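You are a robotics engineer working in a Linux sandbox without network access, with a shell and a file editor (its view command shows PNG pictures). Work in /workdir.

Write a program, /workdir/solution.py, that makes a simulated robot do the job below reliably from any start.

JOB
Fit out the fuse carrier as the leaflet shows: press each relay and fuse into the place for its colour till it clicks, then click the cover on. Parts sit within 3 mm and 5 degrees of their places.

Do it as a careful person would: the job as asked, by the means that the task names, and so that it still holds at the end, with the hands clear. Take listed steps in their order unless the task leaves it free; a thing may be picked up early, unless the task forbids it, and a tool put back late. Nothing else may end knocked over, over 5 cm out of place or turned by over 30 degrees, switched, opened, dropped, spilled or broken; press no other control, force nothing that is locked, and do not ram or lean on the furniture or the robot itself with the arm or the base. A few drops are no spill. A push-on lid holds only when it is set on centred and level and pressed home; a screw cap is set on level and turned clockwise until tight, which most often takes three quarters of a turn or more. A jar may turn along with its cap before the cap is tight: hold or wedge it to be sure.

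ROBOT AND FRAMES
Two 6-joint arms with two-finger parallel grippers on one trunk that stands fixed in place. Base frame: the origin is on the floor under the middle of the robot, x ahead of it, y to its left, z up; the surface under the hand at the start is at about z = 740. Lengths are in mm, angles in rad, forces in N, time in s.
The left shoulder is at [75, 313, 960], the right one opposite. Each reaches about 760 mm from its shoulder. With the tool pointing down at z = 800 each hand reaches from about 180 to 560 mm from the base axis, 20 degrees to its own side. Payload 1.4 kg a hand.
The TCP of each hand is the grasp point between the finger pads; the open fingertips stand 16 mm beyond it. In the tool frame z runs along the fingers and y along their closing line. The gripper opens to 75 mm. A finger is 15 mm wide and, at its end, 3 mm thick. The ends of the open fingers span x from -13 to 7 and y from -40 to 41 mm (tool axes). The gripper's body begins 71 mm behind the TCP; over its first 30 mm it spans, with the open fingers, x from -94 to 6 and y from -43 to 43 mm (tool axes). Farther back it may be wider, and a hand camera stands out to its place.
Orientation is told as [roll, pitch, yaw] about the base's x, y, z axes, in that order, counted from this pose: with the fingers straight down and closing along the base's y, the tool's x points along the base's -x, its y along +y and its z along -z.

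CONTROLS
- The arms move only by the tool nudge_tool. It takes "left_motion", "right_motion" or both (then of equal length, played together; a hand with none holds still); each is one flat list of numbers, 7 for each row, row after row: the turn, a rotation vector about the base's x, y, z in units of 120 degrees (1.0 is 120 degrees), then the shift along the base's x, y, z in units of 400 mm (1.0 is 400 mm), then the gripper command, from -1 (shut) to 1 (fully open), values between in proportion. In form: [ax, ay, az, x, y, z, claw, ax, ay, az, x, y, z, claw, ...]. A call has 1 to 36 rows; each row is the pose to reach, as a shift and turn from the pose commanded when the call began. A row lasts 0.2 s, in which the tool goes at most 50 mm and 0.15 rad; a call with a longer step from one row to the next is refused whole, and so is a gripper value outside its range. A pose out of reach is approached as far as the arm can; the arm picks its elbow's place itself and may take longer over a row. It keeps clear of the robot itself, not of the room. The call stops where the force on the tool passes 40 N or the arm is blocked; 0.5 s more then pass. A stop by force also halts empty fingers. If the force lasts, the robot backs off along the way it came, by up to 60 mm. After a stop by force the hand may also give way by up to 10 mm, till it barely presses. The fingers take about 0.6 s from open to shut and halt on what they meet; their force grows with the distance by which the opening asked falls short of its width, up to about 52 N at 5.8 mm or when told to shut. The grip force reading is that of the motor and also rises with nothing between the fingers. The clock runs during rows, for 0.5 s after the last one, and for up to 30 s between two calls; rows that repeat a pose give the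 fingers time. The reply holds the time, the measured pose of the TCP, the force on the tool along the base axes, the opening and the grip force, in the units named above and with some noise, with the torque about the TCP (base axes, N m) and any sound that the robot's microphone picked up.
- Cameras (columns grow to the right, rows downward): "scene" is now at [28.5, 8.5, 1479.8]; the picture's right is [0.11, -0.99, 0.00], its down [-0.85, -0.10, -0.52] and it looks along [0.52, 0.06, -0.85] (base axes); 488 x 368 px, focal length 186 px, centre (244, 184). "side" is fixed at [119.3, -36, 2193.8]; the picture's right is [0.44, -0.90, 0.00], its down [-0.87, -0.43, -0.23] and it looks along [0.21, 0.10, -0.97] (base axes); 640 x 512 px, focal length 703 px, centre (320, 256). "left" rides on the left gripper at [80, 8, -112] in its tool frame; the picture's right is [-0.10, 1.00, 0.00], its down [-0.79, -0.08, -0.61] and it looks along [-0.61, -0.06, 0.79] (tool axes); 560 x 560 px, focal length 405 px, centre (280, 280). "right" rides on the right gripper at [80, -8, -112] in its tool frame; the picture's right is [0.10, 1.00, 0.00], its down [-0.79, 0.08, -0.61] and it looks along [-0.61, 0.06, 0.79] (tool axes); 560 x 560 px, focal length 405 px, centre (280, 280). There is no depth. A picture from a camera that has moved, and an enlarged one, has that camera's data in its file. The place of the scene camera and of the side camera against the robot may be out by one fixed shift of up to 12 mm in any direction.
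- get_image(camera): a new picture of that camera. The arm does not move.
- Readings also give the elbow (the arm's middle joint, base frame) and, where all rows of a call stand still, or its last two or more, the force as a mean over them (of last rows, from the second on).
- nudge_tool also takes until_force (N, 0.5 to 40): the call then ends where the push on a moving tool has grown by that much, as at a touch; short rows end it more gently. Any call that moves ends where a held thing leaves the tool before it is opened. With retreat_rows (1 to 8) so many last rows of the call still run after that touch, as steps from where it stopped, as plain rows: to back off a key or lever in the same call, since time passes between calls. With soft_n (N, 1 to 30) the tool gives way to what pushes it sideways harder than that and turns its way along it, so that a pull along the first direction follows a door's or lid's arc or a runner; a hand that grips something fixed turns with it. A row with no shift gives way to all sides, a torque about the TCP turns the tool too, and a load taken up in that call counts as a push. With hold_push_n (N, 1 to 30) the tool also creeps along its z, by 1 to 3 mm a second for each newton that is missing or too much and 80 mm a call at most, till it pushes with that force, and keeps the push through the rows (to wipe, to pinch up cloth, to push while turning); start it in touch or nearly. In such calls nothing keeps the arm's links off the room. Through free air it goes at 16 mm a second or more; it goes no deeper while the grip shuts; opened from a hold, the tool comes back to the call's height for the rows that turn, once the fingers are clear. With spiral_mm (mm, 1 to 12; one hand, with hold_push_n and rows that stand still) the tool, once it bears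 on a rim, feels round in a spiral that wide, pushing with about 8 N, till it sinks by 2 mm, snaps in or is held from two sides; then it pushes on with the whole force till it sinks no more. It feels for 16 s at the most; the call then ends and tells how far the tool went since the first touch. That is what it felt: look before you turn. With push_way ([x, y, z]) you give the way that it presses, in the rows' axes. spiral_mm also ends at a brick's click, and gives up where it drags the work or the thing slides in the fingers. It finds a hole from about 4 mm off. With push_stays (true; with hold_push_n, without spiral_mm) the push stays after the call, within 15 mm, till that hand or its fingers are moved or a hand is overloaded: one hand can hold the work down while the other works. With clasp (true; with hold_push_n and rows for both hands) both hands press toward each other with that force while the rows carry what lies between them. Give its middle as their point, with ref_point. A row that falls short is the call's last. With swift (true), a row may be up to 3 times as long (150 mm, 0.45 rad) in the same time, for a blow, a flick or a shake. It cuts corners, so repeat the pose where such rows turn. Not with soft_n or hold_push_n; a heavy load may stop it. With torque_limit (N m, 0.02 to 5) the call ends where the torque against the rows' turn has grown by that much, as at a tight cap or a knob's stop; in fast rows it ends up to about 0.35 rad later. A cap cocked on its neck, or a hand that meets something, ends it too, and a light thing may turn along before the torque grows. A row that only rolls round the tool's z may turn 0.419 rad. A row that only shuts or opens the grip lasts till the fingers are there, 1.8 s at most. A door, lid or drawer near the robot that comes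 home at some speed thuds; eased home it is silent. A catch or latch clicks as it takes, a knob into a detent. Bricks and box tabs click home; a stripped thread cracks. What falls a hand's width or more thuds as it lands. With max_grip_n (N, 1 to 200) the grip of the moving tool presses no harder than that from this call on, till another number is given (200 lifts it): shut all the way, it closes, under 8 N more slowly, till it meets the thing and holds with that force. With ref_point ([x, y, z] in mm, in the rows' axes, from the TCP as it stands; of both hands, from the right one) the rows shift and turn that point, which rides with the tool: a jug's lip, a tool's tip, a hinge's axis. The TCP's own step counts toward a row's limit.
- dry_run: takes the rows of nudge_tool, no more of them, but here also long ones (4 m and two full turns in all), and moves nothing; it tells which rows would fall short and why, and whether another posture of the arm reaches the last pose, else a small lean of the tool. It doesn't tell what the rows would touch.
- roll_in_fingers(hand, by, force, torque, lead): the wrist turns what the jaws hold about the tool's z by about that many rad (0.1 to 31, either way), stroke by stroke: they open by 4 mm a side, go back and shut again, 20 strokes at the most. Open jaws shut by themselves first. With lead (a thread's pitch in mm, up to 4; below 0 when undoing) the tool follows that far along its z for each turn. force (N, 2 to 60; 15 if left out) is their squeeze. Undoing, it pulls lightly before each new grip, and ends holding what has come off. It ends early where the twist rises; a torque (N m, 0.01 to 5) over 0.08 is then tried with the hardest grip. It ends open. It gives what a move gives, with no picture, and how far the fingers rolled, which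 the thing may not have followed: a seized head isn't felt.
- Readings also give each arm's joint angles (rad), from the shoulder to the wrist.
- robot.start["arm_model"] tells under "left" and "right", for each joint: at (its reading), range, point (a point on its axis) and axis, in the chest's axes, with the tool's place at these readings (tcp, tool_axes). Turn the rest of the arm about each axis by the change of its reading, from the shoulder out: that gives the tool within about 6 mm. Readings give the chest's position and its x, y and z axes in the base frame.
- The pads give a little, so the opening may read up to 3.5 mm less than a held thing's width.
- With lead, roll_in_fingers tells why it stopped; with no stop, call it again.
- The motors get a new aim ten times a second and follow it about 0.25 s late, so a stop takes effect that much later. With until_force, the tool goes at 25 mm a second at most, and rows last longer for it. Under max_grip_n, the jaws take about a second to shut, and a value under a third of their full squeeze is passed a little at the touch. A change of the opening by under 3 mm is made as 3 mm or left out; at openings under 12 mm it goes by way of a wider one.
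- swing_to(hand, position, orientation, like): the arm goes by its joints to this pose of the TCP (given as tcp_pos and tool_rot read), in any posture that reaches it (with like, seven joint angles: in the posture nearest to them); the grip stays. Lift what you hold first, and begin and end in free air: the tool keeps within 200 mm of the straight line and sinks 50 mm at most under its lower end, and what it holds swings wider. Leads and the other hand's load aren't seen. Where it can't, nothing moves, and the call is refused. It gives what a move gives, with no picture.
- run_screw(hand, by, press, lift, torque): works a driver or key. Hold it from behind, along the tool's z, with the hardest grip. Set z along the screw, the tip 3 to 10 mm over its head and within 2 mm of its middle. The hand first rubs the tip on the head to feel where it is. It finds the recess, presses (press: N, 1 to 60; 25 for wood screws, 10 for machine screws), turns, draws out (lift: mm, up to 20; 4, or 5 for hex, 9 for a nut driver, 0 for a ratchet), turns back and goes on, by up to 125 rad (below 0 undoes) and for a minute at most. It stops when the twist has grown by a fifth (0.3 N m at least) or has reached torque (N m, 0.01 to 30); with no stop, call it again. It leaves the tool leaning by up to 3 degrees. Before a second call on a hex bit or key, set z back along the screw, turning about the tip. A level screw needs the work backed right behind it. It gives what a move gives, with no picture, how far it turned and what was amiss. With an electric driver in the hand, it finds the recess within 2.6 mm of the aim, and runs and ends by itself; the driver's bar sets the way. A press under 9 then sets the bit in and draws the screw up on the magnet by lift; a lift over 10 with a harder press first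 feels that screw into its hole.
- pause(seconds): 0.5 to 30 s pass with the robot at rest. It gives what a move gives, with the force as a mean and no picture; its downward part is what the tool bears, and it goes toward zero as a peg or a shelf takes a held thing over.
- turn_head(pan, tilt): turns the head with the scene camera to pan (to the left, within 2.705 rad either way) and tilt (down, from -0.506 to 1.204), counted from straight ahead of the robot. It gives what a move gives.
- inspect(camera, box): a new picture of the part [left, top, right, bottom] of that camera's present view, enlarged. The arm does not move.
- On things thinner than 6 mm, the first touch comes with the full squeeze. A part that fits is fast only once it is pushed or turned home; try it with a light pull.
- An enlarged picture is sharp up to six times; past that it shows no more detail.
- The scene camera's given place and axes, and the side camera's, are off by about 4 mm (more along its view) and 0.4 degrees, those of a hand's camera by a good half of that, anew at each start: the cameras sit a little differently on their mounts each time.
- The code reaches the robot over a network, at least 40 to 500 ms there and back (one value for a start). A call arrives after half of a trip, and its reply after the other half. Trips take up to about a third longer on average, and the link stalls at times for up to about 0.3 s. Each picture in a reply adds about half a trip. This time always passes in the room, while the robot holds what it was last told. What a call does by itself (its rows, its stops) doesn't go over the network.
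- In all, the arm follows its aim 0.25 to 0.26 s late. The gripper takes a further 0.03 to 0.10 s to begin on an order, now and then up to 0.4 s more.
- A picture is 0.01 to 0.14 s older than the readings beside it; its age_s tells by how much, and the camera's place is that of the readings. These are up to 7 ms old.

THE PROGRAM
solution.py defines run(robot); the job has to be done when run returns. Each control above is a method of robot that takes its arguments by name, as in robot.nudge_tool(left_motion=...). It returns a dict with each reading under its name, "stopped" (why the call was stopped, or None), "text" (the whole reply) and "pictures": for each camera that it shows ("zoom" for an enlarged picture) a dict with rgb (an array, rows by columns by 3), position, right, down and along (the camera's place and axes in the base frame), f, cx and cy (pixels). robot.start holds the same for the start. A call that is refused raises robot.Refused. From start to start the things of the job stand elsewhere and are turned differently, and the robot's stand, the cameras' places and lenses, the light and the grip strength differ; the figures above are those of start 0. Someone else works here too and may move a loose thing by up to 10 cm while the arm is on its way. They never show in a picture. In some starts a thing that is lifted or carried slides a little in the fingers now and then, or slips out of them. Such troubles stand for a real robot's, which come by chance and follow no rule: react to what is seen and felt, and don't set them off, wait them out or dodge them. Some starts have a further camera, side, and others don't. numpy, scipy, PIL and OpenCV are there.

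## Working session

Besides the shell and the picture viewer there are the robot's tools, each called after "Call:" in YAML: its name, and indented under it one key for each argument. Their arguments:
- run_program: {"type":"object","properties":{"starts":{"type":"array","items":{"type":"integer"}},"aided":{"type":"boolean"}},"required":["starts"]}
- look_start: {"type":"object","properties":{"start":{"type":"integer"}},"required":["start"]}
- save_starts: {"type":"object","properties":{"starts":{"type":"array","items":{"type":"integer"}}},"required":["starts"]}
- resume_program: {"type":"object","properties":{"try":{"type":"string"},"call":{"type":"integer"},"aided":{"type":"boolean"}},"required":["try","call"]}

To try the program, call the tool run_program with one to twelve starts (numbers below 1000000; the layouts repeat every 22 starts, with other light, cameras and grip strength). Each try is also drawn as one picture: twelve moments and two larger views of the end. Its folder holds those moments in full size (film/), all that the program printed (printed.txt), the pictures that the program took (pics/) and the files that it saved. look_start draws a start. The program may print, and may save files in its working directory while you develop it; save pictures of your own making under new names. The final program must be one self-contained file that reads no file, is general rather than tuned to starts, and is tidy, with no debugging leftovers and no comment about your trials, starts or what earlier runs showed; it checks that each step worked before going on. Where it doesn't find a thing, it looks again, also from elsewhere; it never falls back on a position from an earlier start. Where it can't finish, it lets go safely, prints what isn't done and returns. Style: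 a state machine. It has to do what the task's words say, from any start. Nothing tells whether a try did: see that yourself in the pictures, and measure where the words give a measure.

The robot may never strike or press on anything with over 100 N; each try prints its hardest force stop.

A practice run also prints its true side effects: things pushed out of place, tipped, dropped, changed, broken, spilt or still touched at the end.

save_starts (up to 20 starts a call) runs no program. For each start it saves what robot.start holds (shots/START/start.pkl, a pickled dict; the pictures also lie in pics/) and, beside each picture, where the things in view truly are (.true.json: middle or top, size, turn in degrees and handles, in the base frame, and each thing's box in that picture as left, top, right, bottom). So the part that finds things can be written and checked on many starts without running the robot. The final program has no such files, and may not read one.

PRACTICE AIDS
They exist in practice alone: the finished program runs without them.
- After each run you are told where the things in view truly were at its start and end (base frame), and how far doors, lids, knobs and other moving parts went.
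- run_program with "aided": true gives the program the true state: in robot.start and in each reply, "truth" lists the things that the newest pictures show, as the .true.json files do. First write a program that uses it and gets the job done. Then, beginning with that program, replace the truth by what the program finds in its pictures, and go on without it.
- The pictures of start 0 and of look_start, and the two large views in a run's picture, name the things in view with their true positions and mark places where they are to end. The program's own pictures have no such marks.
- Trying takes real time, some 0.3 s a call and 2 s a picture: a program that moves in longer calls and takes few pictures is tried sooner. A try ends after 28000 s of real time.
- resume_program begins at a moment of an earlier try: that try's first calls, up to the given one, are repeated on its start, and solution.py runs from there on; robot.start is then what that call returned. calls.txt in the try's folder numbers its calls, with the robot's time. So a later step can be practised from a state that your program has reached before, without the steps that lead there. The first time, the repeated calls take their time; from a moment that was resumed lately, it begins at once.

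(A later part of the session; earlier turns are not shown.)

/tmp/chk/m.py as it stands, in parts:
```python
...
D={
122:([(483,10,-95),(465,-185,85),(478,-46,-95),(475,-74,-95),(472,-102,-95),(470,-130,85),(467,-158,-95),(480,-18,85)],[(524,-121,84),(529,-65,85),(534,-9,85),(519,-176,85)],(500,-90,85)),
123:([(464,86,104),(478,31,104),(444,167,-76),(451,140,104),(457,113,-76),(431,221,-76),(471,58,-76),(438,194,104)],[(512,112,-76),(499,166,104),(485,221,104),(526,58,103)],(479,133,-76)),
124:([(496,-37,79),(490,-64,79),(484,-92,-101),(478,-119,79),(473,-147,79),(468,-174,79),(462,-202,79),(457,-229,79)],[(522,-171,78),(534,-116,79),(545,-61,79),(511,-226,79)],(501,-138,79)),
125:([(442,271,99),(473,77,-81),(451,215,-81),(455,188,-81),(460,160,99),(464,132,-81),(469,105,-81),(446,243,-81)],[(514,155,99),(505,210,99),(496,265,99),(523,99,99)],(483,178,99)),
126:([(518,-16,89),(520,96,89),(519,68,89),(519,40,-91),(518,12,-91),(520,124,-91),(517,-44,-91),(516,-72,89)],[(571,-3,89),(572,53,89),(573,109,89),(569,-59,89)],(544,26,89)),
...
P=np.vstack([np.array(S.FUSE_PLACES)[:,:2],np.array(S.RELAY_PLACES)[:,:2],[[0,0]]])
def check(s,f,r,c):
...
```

Call:
run_program:
  starts: [166,167,168,169,170,171,172,173,174,175,176]

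```text
start 166: the program ran to its end; ended at 1571 s after 1022 calls; force stops 0; side effects: none; picture: runs/062_start166/film.png
truly, at the start (base frame, mm): blade fuse middle [345.0, 168.0, 744.0], turned 1.0 degrees; blade fuse middle [327.0, 2.0, 744.0], turned 106.0 degrees; blade fuse middle [344.0, 88.0, 744.0], turned -56.0 degrees; blade fuse middle [389.0, -151.0, 744.0], turned 21.0 degrees; blade fuse middle [483.0, 339.0, 744.0], turned 36.0 degrees; blade fuse middle [582.0, 166.0, 744.0], turned -87.0 degrees; blade fuse middle [682.0, 315.0, 744.0], turned -73.0 degrees; blade fuse middle [396.0, 35.0, 744.0], turned -4.0 degrees; relay middle [549.0, -269.0, 752.0], turned 86.0 degrees; relay middle [441.0, -250.0, 756.0], turned -18.0 degrees; relay middle [607.0, -263.0, 752.0], turned -97.0 degrees; relay middle [507.0, -298.0, 752.0], turned 113.0 degrees; fuse cover middle [647.0, -456.0, 773.0], turned 16.0 degrees; relay rack middle [413.0, -384.0, 750.0], turned -95.0 degrees; fuse rack middle [499.0, 181.0, 750.0], turned -95.0 degrees
truly, at the end (base frame, mm): blade fuse middle [483.0, 10.0, 785.0], turned -95.0 degrees; blade fuse middle [464.0, -185.0, 785.0], turned -95.0 degrees; blade fuse middle [478.0, -46.0, 785.0], turned 85.0 degrees; blade fuse middle [475.0, -74.0, 785.0], turned 85.0 degrees; blade fuse middle [473.0, -102.0, 785.0], turned 85.0 degrees; blade fuse middle [470.0, -130.0, 785.0], turned 85.0 degrees; blade fuse middle [467.0, -158.0, 785.0], turned -95.0 degrees; blade fuse middle [480.0, -18.0, 785.0], turned 85.0 degrees; relay middle [524.0, -121.0, 789.0], turned 85.0 degrees; relay middle [529.0, -65.0, 789.0], turned 85.0 degrees; relay middle [534.0, -9.0, 789.0], turned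 -95.0 degrees; relay middle [519.0, -176.0, 789.0], turned -95.0 degrees; fuse cover middle [500.0, -90.0, 806.0], turned 85.0 degrees; relay rack middle [413.0, -384.0, 750.0], turned -95.0 degrees
Done: all relays and fuses and the cover are home.
Setbacks on the way: K4: the part has slid in the fingers; K4: stopped in row 16 (right hand): the held thing left the tool; the commanded pose is now the measured one; K4: the part isn't in its place; F6: the fingers don't get down round the thing.

start 167: the program ran to its end; ended at 1394 s after 1048 calls; force stops 0; side effects: none; picture: runs/062_start167/film.png
truly, at the start (base frame, mm): blade fuse middle [224.0, 414.0, 744.0], turned 117.0 degrees; blade fuse middle [588.0, 303.0, 744.0], turned -70.0 degrees; blade fuse middle [581.0, 246.0, 744.0], turned 21.0 degrees; blade fuse middle [291.0, 248.0, 744.0], turned -110.0 degrees; blade fuse middle [377.0, 521.0, 744.0], turned 79.0 degrees; blade fuse middle [505.0, 358.0, 744.0], turned -113.0 degrees; blade fuse middle [244.0, 190.0, 744.0], turned 75.0 degrees; blade fuse middle [328.0, 53.0, 744.0], turned -89.0 degrees; relay middle [563.0, -177.0, 752.0], turned -88.0 degrees; relay middle [595.0, -261.0, 752.0], turned 172.0 degrees; relay middle [379.0, -224.0, 752.0], turned -35.0 degrees; relay middle [589.0, 174.0, 752.0], turned -123.0 degrees; fuse cover middle [708.0, -108.0, 773.0], turned -68.0 degrees; fuse rack middle [390.0, 389.0, 750.0], turned -76.0 degrees; relay rack middle [493.0, -173.0, 750.0], turned -76.0 degrees; leaflet middle [740.0, 297.0, 873.0], turned -80.0 degrees
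truly, at the end (base frame, mm): blade fuse middle [464.0, 86.0, 785.0], turned -76.0 degrees; blade fuse middle [478.0, 31.0, 785.0], turned -76.0 degrees; blade fuse middle [444.0, 167.0, 785.0], turned 104.0 degrees; blade fuse middle [451.0, 140.0, 785.0], turned 104.0 degrees; blade fuse middle [457.0, 113.0, 785.0], turned -76.0 degrees; blade fuse middle [431.0, 222.0, 785.0], turned 104.0 degrees; blade fuse middle [471.0, 58.0, 785.0], turned -76.0 degrees; blade fuse middle [438.0, 194.0, 785.0], turned -76.0 degrees; relay middle [512.0, 112.0, 789.0], turned 104.0 degrees; relay middle [499.0, 167.0, 789.0], turned 104.0 degrees; relay middle [485.0, 221.0, 789.0], turned 104.0 degrees; relay middle [526.0, 58.0, 789.0], turned 104.0 degrees; fuse cover middle [479.0, 133.0, 806.0], turned -76.0 degrees; fuse rack middle [390.0, 389.0, 750.0], turned -76.0 degrees
Done: all relays and fuses and the cover are home.
Setbacks on the way: F6: the arm can't go there.

start 168: the program ran to its end; ended at 1748 s after 1117 calls; force stops 0; side effects: none; picture: runs/062_start168/film.png
truly, at the start (base frame, mm): blade fuse middle [554.0, 31.0, 744.0], turned -145.0 degrees; blade fuse middle [338.0, 9.0, 744.0], turned -41.0 degrees; blade fuse middle [610.0, -202.0, 744.0], turned 40.0 degrees; blade fuse middle [319.0, -117.0, 744.0], turned -154.0 degrees; blade fuse middle [677.0, 52.0, 744.0], turned -36.0 degrees; blade fuse middle [608.0, -24.0, 748.0], turned -11.0 degrees; blade fuse middle [426.0, 176.0, 744.0], turned 134.0 degrees; blade fuse middle [368.0, 86.0, 744.0], turned -78.0 degrees; relay middle [670.0, -389.0, 752.0], turned 174.0 degrees; relay middle [307.0, -401.0, 752.0], turned -6.0 degrees; relay middle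 [623.0, -537.0, 752.0], turned 61.0 degrees; relay middle [300.0, -205.0, 752.0], turned -15.0 degrees; fuse cover middle [489.0, -456.0, 773.0], turned -98.0 degrees; relay rack middle [383.0, -420.0, 750.0], turned -101.0 degrees; fuse rack middle [531.0, 136.0, 750.0], turned -101.0 degrees
truly, at the end (base frame, mm): blade fuse middle [468.0, -174.0, 785.0], turned 79.0 degrees; blade fuse middle [456.0, -229.0, 785.0], turned 79.0 degrees; blade fuse middle [484.0, -92.0, 785.0], turned 79.0 degrees; blade fuse middle [478.0, -119.0, 785.0], turned -101.0 degrees; blade fuse middle [473.0, -147.0, 785.0], turned 79.0 degrees; blade fuse middle [496.0, -37.0, 785.0], turned 79.0 degrees; blade fuse middle [462.0, -201.0, 785.0], turned 79.0 degrees; blade fuse middle [490.0, -64.0, 785.0], turned -101.0 degrees; relay middle [522.0, -171.0, 789.0], turned 79.0 degrees; relay middle [534.0, -115.0, 789.0], turned 78.0 degrees; relay middle [545.0, -61.0, 789.0], turned 79.0 degrees; relay middle [511.0, -226.0, 789.0], turned 79.0 degrees; fuse cover middle [501.0, -138.0, 806.0], turned 79.0 degrees; relay rack middle [383.0, -420.0, 750.0], turned -101.0 degrees
Done: all relays and fuses and the cover are home.
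Setbacks on the way: F1: the thing isn't where it was.

start 169: the program ran to its end; ended at 1645 s after 996 calls; force stops 0; side effects: none; picture: runs/062_start169/film.png
truly, at the start (base frame, mm): blade fuse middle [299.0, 386.0, 744.0], turned -118.0 degrees; blade fuse middle [484.0, 339.0, 750.0], turned 99.0 degrees; blade fuse middle [309.0, 167.0, 744.0], turned -141.0 degrees; blade fuse middle [551.0, 374.0, 744.0], turned -145.0 degrees; blade fuse middle [332.0, 560.0, 744.0], turned 90.0 degrees; blade fuse middle [393.0, 334.0, 748.0], turned 99.0 degrees; blade fuse middle [545.0, 438.0, 744.0], turned -114.0 degrees; blade fuse middle [565.0, 279.0, 744.0], turned -11.0 degrees; relay middle [611.0, 129.0, 752.0], turned 46.0 degrees; relay middle [309.0, 104.0, 752.0], turned 65.0 degrees; relay middle [302.0, -105.0, 752.0], turned -75.0 degrees; relay middle [382.0, -17.0, 752.0], turned 36.0 degrees; fuse cover middle [687.0, -144.0, 773.0], turned 54.0 degrees; fuse rack middle [415.0, 440.0, 750.0], turned -81.0 degrees; relay rack middle [472.0, -128.0, 750.0], turned -81.0 degrees
truly, at the end (base frame, mm): blade fuse middle [441.0, 270.0, 785.0], turned 99.0 degrees; blade fuse middle [473.0, 77.0, 785.0], turned 99.0 degrees; blade fuse middle [451.0, 215.0, 785.0], turned -81.0 degrees; blade fuse middle [469.0, 105.0, 785.0], turned -81.0 degrees; blade fuse middle [460.0, 160.0, 785.0], turned 99.0 degrees; blade fuse middle [464.0, 132.0, 785.0], turned -81.0 degrees; blade fuse middle [455.0, 188.0, 785.0], turned -81.0 degrees; blade fuse middle [446.0, 243.0, 785.0], turned -81.0 degrees; relay middle [496.0, 265.0, 789.0], turned 99.0 degrees; relay middle [505.0, 210.0, 789.0], turned -81.0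 degrees; relay middle [514.0, 155.0, 789.0], turned 99.0 degrees; relay middle [523.0, 99.0, 789.0], turned 99.0 degrees; fuse cover middle [483.0, 178.0, 806.0], turned 99.0 degrees; fuse rack middle [415.0, 440.0, 750.0], turned -81.0 degrees
Done: all relays and fuses and the cover are home.

start 170: the program ran to its end; ended at 1659 s after 1159 calls; force stops 1, the hardest at 63 N; side effects: none; picture: runs/062_start170/film.png
truly, at the start (base frame, mm): blade fuse middle [666.0, 364.0, 744.0], turned -20.0 degrees; blade fuse middle [367.0, 202.0, 744.0], turned -162.0 degrees; blade fuse middle [453.0, 49.0, 744.0], turned -127.0 degrees; blade fuse middle [384.0, -41.0, 744.0], turned -176.0 degrees; blade fuse middle [633.0, -43.0, 747.0], turned -1.0 degrees; blade fuse middle [334.0, 61.0, 744.0], turned -25.0 degrees; blade fuse middle [522.0, 187.0, 749.0], turned 89.0 degrees; blade fuse middle [674.0, 39.0, 744.0], turned -129.0 degrees; relay middle [579.0, -388.0, 758.0], turned 2.0 degrees; relay middle [406.0, -114.0, 752.0], turned -144.0 degrees; relay middle [403.0, -334.0, 752.0], turned -72.0 degrees; relay middle [425.0, 151.0, 752.0], turned -173.0 degrees; fuse cover middle [760.0, -352.0, 773.0], turned 74.0 degrees; fuse rack middle [525.0, 296.0, 750.0], turned -91.0 degrees; relay rack middle [553.0, -268.0, 750.0], turned -59.0 degrees
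truly, at the end (base frame, mm): blade fuse middle [518.0, -16.0, 785.0], turned -91.0 degrees; blade fuse middle [520.0, 96.0, 785.0], turned -91.0 degrees; blade fuse middle [519.0, 68.0, 785.0], turned 89.0 degrees; blade fuse middle [519.0, 40.0, 785.0], turned 89.0 degrees; blade fuse middle [518.0, 12.0, 785.0], turned -91.0 degrees; blade fuse middle [521.0, 124.0, 785.0], turned -91.0 degrees; blade fuse middle [517.0, -44.0, 785.0], turned 89.0 degrees; blade fuse middle [516.0, -72.0, 785.0], turned -91.0 degrees; relay middle [571.0, -3.0, 789.0], turned -91.0 degrees; relay middle [572.0, 53.0, 789.0], turned 88.0 degrees; relay middle [573.0, 109.0, 789.0], turned 89.0 degrees; relay middle [569.0, -59.0, 789.0], turned 90.0 degrees; fuse cover middle [544.0, 26.0, 806.0], turned 89.0 degrees
Done: all relays and fuses and the cover are home.
Setbacks on the way: K4: stopped in row 2 (left hand): the force on the tool passed its limit at 63 N (the readings are from after the stop); the commanded pose is now the measured one; F7: the fingers are 0 mm apart, so they don't hold the part; F8: the thing isn't where it was.

start 171: the program ran to its end; ended at 1701 s after 1213 calls; force stops 0; side effects: none; picture: runs/062_start171/film.png
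truly, at the start (base frame, mm): blade fuse middle [512.0, 273.0, 744.0], turned 91.0 degrees; blade fuse middle [546.0, 32.0, 750.0], turned -120.0 degrees; blade fuse middle [381.0, -93.0, 744.0], turned 73.0 degrees; blade fuse middle [403.0, 8.0, 744.0], turned -132.0 degrees; blade fuse middle [305.0, 59.0, 744.0], turned 72.0 degrees; blade fuse middle [656.0, 19.0, 744.0], turned 176.0 degrees; blade fuse middle [353.0, 38.0, 744.0], turned 79.0 degrees; blade fuse middle [628.0, -45.0, 744.0], turned -71.0 degrees; relay middle [541.0, -209.0, 755.0], turned 177.0 degrees; relay middle [256.0, -264.0, 752.0], turned -132.0 degrees; relay middle [325.0, -554.0, 752.0], turned 32.0 degrees; relay middle [331.0, -177.0, 752.0], turned -60.0 degrees; fuse cover middle [497.0, -493.0, 773.0], turned 72.0 degrees; relay rack middle [351.0, -388.0, 750.0], turned -102.0 degrees; fuse rack middle [506.0, 161.0, 750.0], turned -102.0 degrees
truly, at the end (base frame, mm): blade fuse middle [469.0, -7.0, 785.0], turned 78.0 degrees; blade fuse middle [427.0, -198.0, 785.0], turned -102.0 degrees; blade fuse middle [457.0, -61.0, 785.0], turned 78.0 degrees; blade fuse middle [433.0, -171.0, 785.0], turned 78.0 degrees; blade fuse middle [445.0, -116.0, 785.0], turned 78.0 degrees; blade fuse middle [439.0, -144.0, 785.0], turned 78.0 degrees; blade fuse middle [451.0, -89.0, 785.0], turned 78.0 degrees; blade fuse middle [463.0, -34.0, 785.0], turned -102.0 degrees; relay middle [517.0, -31.0, 789.0], turned 78.0 degrees; relay middle [506.0, -86.0, 789.0], turned 78.0 degrees; relay middle [494.0, -140.0, 789.0], turned -102.0 degrees; relay middle [482.0, -195.0, 789.0], turned 78.0 degrees; fuse cover middle [473.0, -108.0, 806.0], turned -102.0 degrees; relay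 rack middle [351.0, -388.0, 750.0], turned -102.0 degrees
Done: all relays and fuses and the cover are home.
Setbacks on the way: the leaflet can't be read; F1: the thing isn't where it was.

start 172: the program ran to its end; ended at 1520 s after 1039 calls; force stops 0; side effects: none; picture: runs/062_start172/film.png
truly, at the start (base frame, mm): blade fuse middle [340.0, 30.0, 744.0], turned -117.0 degrees; blade fuse middle [563.0, 288.0, 744.0], turned 162.0 degrees; blade fuse middle [616.0, 203.0, 744.0], turned -139.0 degrees; blade fuse middle [424.0, 35.0, 748.0], turned -179.0 degrees; blade fuse middle [463.0, 161.0, 744.0], turned 25.0 degrees; blade fuse middle [592.0, 364.0, 744.0], turned -127.0 degrees; blade fuse middle [331.0, 247.0, 744.0], turned -136.0 degrees; blade fuse middle [637.0, 58.0, 744.0], turned -120.0 degrees; relay middle [345.0, -41.0, 752.0], turned 84.0 degrees; relay middle [372.0, -412.0, 752.0], turned -7.0 degrees; relay middle [351.0, -217.0, 752.0], turned 57.0 degrees; relay middle [352.0, 90.0, 752.0], turned 73.0 degrees; fuse cover middle [680.0, -366.0, 773.0], turned 104.0 degrees; relay rack middle [452.0, -313.0, 750.0], turned -89.0 degrees; fuse rack middle [475.0, 258.0, 750.0], turned -89.0 degrees
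truly, at the end (base frame, mm): blade fuse middle [478.0, 86.0, 785.0], turned 91.0 degrees; blade fuse middle [481.0, -110.0, 785.0], turned -89.0 degrees; blade fuse middle [479.0, 30.0, 785.0], turned -89.0 degrees; blade fuse middle [481.0, -82.0, 785.0], turned 91.0 degrees; blade fuse middle [480.0, -26.0, 785.0], turned 91.0 degrees; blade fuse middle [481.0, -54.0, 785.0], turned -89.0 degrees; blade fuse middle [479.0, 2.0, 785.0], turned 91.0 degrees; blade fuse middle [478.0, 58.0, 785.0], turned -89.0 degrees; relay middle [533.0, -39.0, 789.0], turned 91.0 degrees; relay middle [532.0, 17.0, 789.0], turned 92.0 degrees; relay middle [531.0, 73.0, 789.0], turned -88.0 degrees; relay middle [534.0, -95.0, 789.0], turned 91.0 degrees; fuse cover middle [505.0, -12.0, 806.0], turned 91.0 degrees; relay rack middle [452.0, -313.0, 750.0], turned -89.0 degrees
Done: all relays and fuses and the cover are home.

start 173: the program ran to its end; ended at 1524 s after 944 calls; force stops 0; side effects: none; picture: runs/062_start173/film.png
truly, at the start (base frame, mm): blade fuse middle [256.0, 165.0, 744.0], turned -134.0 degrees; blade fuse middle [252.0, 342.0, 744.0], turned -142.0 degrees; blade fuse middle [616.0, 218.0, 744.0], turned 11.0 degrees; blade fuse middle [529.0, 297.0, 750.0], turned 34.0 degrees; blade fuse middle [593.0, 307.0, 744.0], turned -24.0 degrees; blade fuse middle [587.0, 443.0, 744.0], turned -126.0 degrees; blade fuse middle [321.0, 307.0, 744.0], turned 114.0 degrees; blade fuse middle [474.0, 565.0, 744.0], turned -47.0 degrees; relay middle [321.0, 184.0, 752.0], turned 29.0 degrees; relay middle [344.0, -299.0, 752.0], turned 98.0 degrees; relay middle [248.0, -134.0, 752.0], turned 128.0 degrees; relay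 middle [438.0, -335.0, 752.0], turned 156.0 degrees; fuse cover middle [690.0, -244.0, 773.0], turned -173.0 degrees; relay rack middle [455.0, -165.0, 750.0], turned -84.0 degrees; fuse rack middle [426.0, 406.0, 750.0], turned -84.0 degrees
truly, at the end (base frame, mm): blade fuse middle [460.0, 96.0, 785.0], turned -84.0 degrees; blade fuse middle [466.0, 40.0, 785.0], turned 96.0 degrees; blade fuse middle [450.0, 179.0, 785.0], turned -84.0 degrees; blade fuse middle [463.0, 68.0, 785.0], turned 96.0 degrees; blade fuse middle [457.0, 123.0, 785.0], turned -84.0 degrees; blade fuse middle [444.0, 235.0, 785.0], turned -84.0 degrees; blade fuse middle [454.0, 151.0, 785.0], turned 96.0 degrees; blade fuse middle [447.0, 207.0, 785.0], turned -84.0 degrees; relay middle [511.0, 116.0, 789.0], turned -84.0 degrees; relay middle [505.0, 171.0, 789.0], turned 96.0 degrees; relay middle [498.0, 227.0, 789.0], turned 97.0 degrees; relay middle [517.0, 60.0, 789.0], turned 96.0 degrees; fuse cover middle [481.0, 140.0, 806.0], turned -83.0 degrees; fuse rack middle [426.0, 406.0, 750.0], turned -84.0 degrees
Done: all relays and fuses and the cover are home.

start 174: the program ran to its end; ended at 1558 s after 1085 calls; force stops 0; side effects: none; picture: runs/062_start174/film.png
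truly, at the start (base frame, mm): blade fuse middle [572.0, 214.0, 750.0], turned 10.0 degrees; blade fuse middle [632.0, 157.0, 744.0], turned -53.0 degrees; blade fuse middle [327.0, 36.0, 744.0], turned -165.0 degrees; blade fuse middle [280.0, 266.0, 744.0], turned 130.0 degrees; blade fuse middle [609.0, 300.0, 744.0], turned 91.0 degrees; blade fuse middle [392.0, -40.0, 744.0], turned 58.0 degrees; blade fuse middle [576.0, 282.0, 744.0], turned 170.0 degrees; blade fuse middle [578.0, 371.0, 744.0], turned 58.0 degrees; relay middle [613.0, -396.0, 752.0], turned 37.0 degrees; relay middle [651.0, 25.0, 752.0], turned -73.0 degrees; relay middle [342.0, -362.0, 752.0], turned 89.0 degrees; relay middle [367.0, -197.0, 752.0], turned -82.0 degrees; fuse cover middle [724.0, -266.0, 773.0], turned 101.0 degrees; fuse rack middle [454.0, 321.0, 750.0], turned -80.0 degrees; relay rack middle [523.0, -246.0, 750.0], turned -80.0 degrees
truly, at the end (base frame, mm): blade fuse middle [510.0, 14.0, 785.0], turned -80.0 degrees; blade fuse middle [519.0, -41.0, 785.0], turned 100.0 degrees; blade fuse middle [494.0, 97.0, 785.0], turned 100.0 degrees; blade fuse middle [500.0, 70.0, 785.0], turned -80.0 degrees; blade fuse middle [504.0, 42.0, 785.0], turned 100.0 degrees; blade fuse middle [484.0, 152.0, 785.0], turned 100.0 degrees; blade fuse middle [515.0, -13.0, 785.0], turned -80.0 degrees; blade fuse middle [489.0, 125.0, 785.0], turned -80.0 degrees; relay middle [559.0, 38.0, 789.0], turned 101.0 degrees; relay middle [549.0, 93.0, 789.0], turned -79.0 degrees; relay middle [539.0, 148.0, 789.0], turned 101.0 degrees; relay middle [569.0, -17.0, 789.0], turned 101.0 degrees; fuse cover middle [527.0, 60.0, 806.0], turned 100.0 degrees
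Done: all relays and fuses and the cover are home.

start 175: the program ran to its end; ended at 1271 s after 916 calls; force stops 0; side effects: none; picture: runs/062_start175/film.png
truly, at the start (base frame, mm): blade fuse middle [387.0, 204.0, 744.0], turned -6.0 degrees; blade fuse middle [664.0, 344.0, 744.0], turned -29.0 degrees; blade fuse middle [611.0, 364.0, 744.0], turned -81.0 degrees; blade fuse middle [463.0, 140.0, 744.0], turned -64.0 degrees; blade fuse middle [423.0, -10.0, 744.0], turned -145.0 degrees; blade fuse middle [344.0, -10.0, 744.0], turned 161.0 degrees; blade fuse middle [563.0, 131.0, 749.0], turned 82.0 degrees; blade fuse middle [508.0, 156.0, 744.0], turned -109.0 degrees; relay middle [393.0, -201.0, 752.0], turned -158.0 degrees; relay middle [329.0, -91.0, 752.0], turned -155.0 degrees; relay middle [219.0, -287.0, 752.0], turned 134.0 degrees; relay middle [396.0, -91.0, 752.0], turned -47.0 degrees; fuse cover middle [728.0, -408.0, 773.0], turned -79.0 degrees; relay rack middle [433.0, -315.0, 750.0], turned -99.0 degrees; fuse rack middle [553.0, 244.0, 750.0], turned -99.0 degrees
truly, at the end (base frame, mm): blade fuse middle [505.0, -65.0, 785.0], turned 81.0 degrees; blade fuse middle [497.0, -120.0, 785.0], turned -99.0 degrees; blade fuse middle [518.0, 19.0, 785.0], turned 81.0 degrees; blade fuse middle [501.0, -92.0, 785.0], turned 81.0 degrees; blade fuse middle [509.0, -37.0, 785.0], turned 81.0 degrees; blade fuse middle [526.0, 74.0, 785.0], turned -99.0 degrees; blade fuse middle [514.0, -9.0, 785.0], turned 81.0 degrees; blade fuse middle [522.0, 46.0, 785.0], turned -99.0 degrees; relay middle [560.0, -59.0, 789.0], turned -99.0 degrees; relay middle [568.0, -3.0, 789.0], turned -98.0 degrees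; relay middle [575.0, 52.0, 789.0], turned 81.0 degrees; relay middle [551.0, -114.0, 789.0], turned 81.0 degrees; fuse cover middle [537.0, -27.0, 806.0], turned -98.0 degrees
Done: all relays and fuses and the cover are home.
Setbacks on the way: K1: stopped in row 22 (left hand): the held thing left the tool; the commanded pose is now the measured one.

start 176: the program ran to its end; ended at 2150 s after 1451 calls; force stops 0; side effects: none; picture: runs/062_start176/film.png
truly, at the start (base frame, mm): blade fuse middle [445.0, 295.0, 751.0], turned 104.0 degrees; blade fuse middle [477.0, 526.0, 744.0], turned 159.0 degrees; blade fuse middle [332.0, 5.0, 744.0], turned 164.0 degrees; blade fuse middle [349.0, 92.0, 744.0], turned -167.0 degrees; blade fuse middle [269.0, 159.0, 744.0], turned -129.0 degrees; blade fuse middle [545.0, 375.0, 744.0], turned -118.0 degrees; blade fuse middle [594.0, 163.0, 744.0], turned 179.0 degrees; blade fuse middle [502.0, 310.0, 750.0], turned 17.0 degrees; relay middle [464.0, -360.0, 752.0], turned 56.0 degrees; relay middle [549.0, -68.0, 752.0], turned 77.0 degrees; relay middle [381.0, -81.0, 752.0], turned -24.0 degrees; relay middle [617.0, 99.0, 752.0], turned 123.0 degrees; fuse cover middle [733.0, -187.0, 773.0], turned 15.0 degrees; fuse rack middle [380.0, 396.0, 750.0], turned -76.0 degrees; relay rack middle [487.0, -164.0, 750.0], turned -76.0 degrees
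truly, at the end (base frame, mm): blade fuse middle [456.0, 94.0, 785.0], turned -76.0 degrees; blade fuse middle [429.0, 202.0, 785.0], turned -76.0 degrees; blade fuse middle [435.0, 175.0, 785.0], turned -76.0 degrees; blade fuse middle [463.0, 67.0, 785.0], turned -76.0 degrees; blade fuse middle [449.0, 121.0, 785.0], turned 104.0 degrees; blade fuse middle [421.0, 230.0, 785.0], turned -76.0 degrees; blade fuse middle [442.0, 148.0, 785.0], turned -76.0 degrees; blade fuse middle [470.0, 40.0, 785.0], turned -76.0 degrees; relay middle [476.0, 229.0, 789.0], turned 105.0 degrees; relay middle [490.0, 175.0, 789.0], turned 104.0 degrees; relay middle [504.0, 121.0, 789.0], turned 104.0 degrees; relay middle [518.0, 66.0, 789.0], turned -76.0 degrees; fuse cover middle [471.0, 141.0, 806.0], turned 104.0 degrees; fuse rack middle [380.0, 396.0, 750.0], turned -76.0 degrees
Done: all relays and fuses and the cover are home.
Setbacks on the way: F5: the thing is out of reach; K4: the thing's pose stays unclear; K4: the thing is hidden from here; K4: the part isn't in its place; K1: the part isn't in its place.
```

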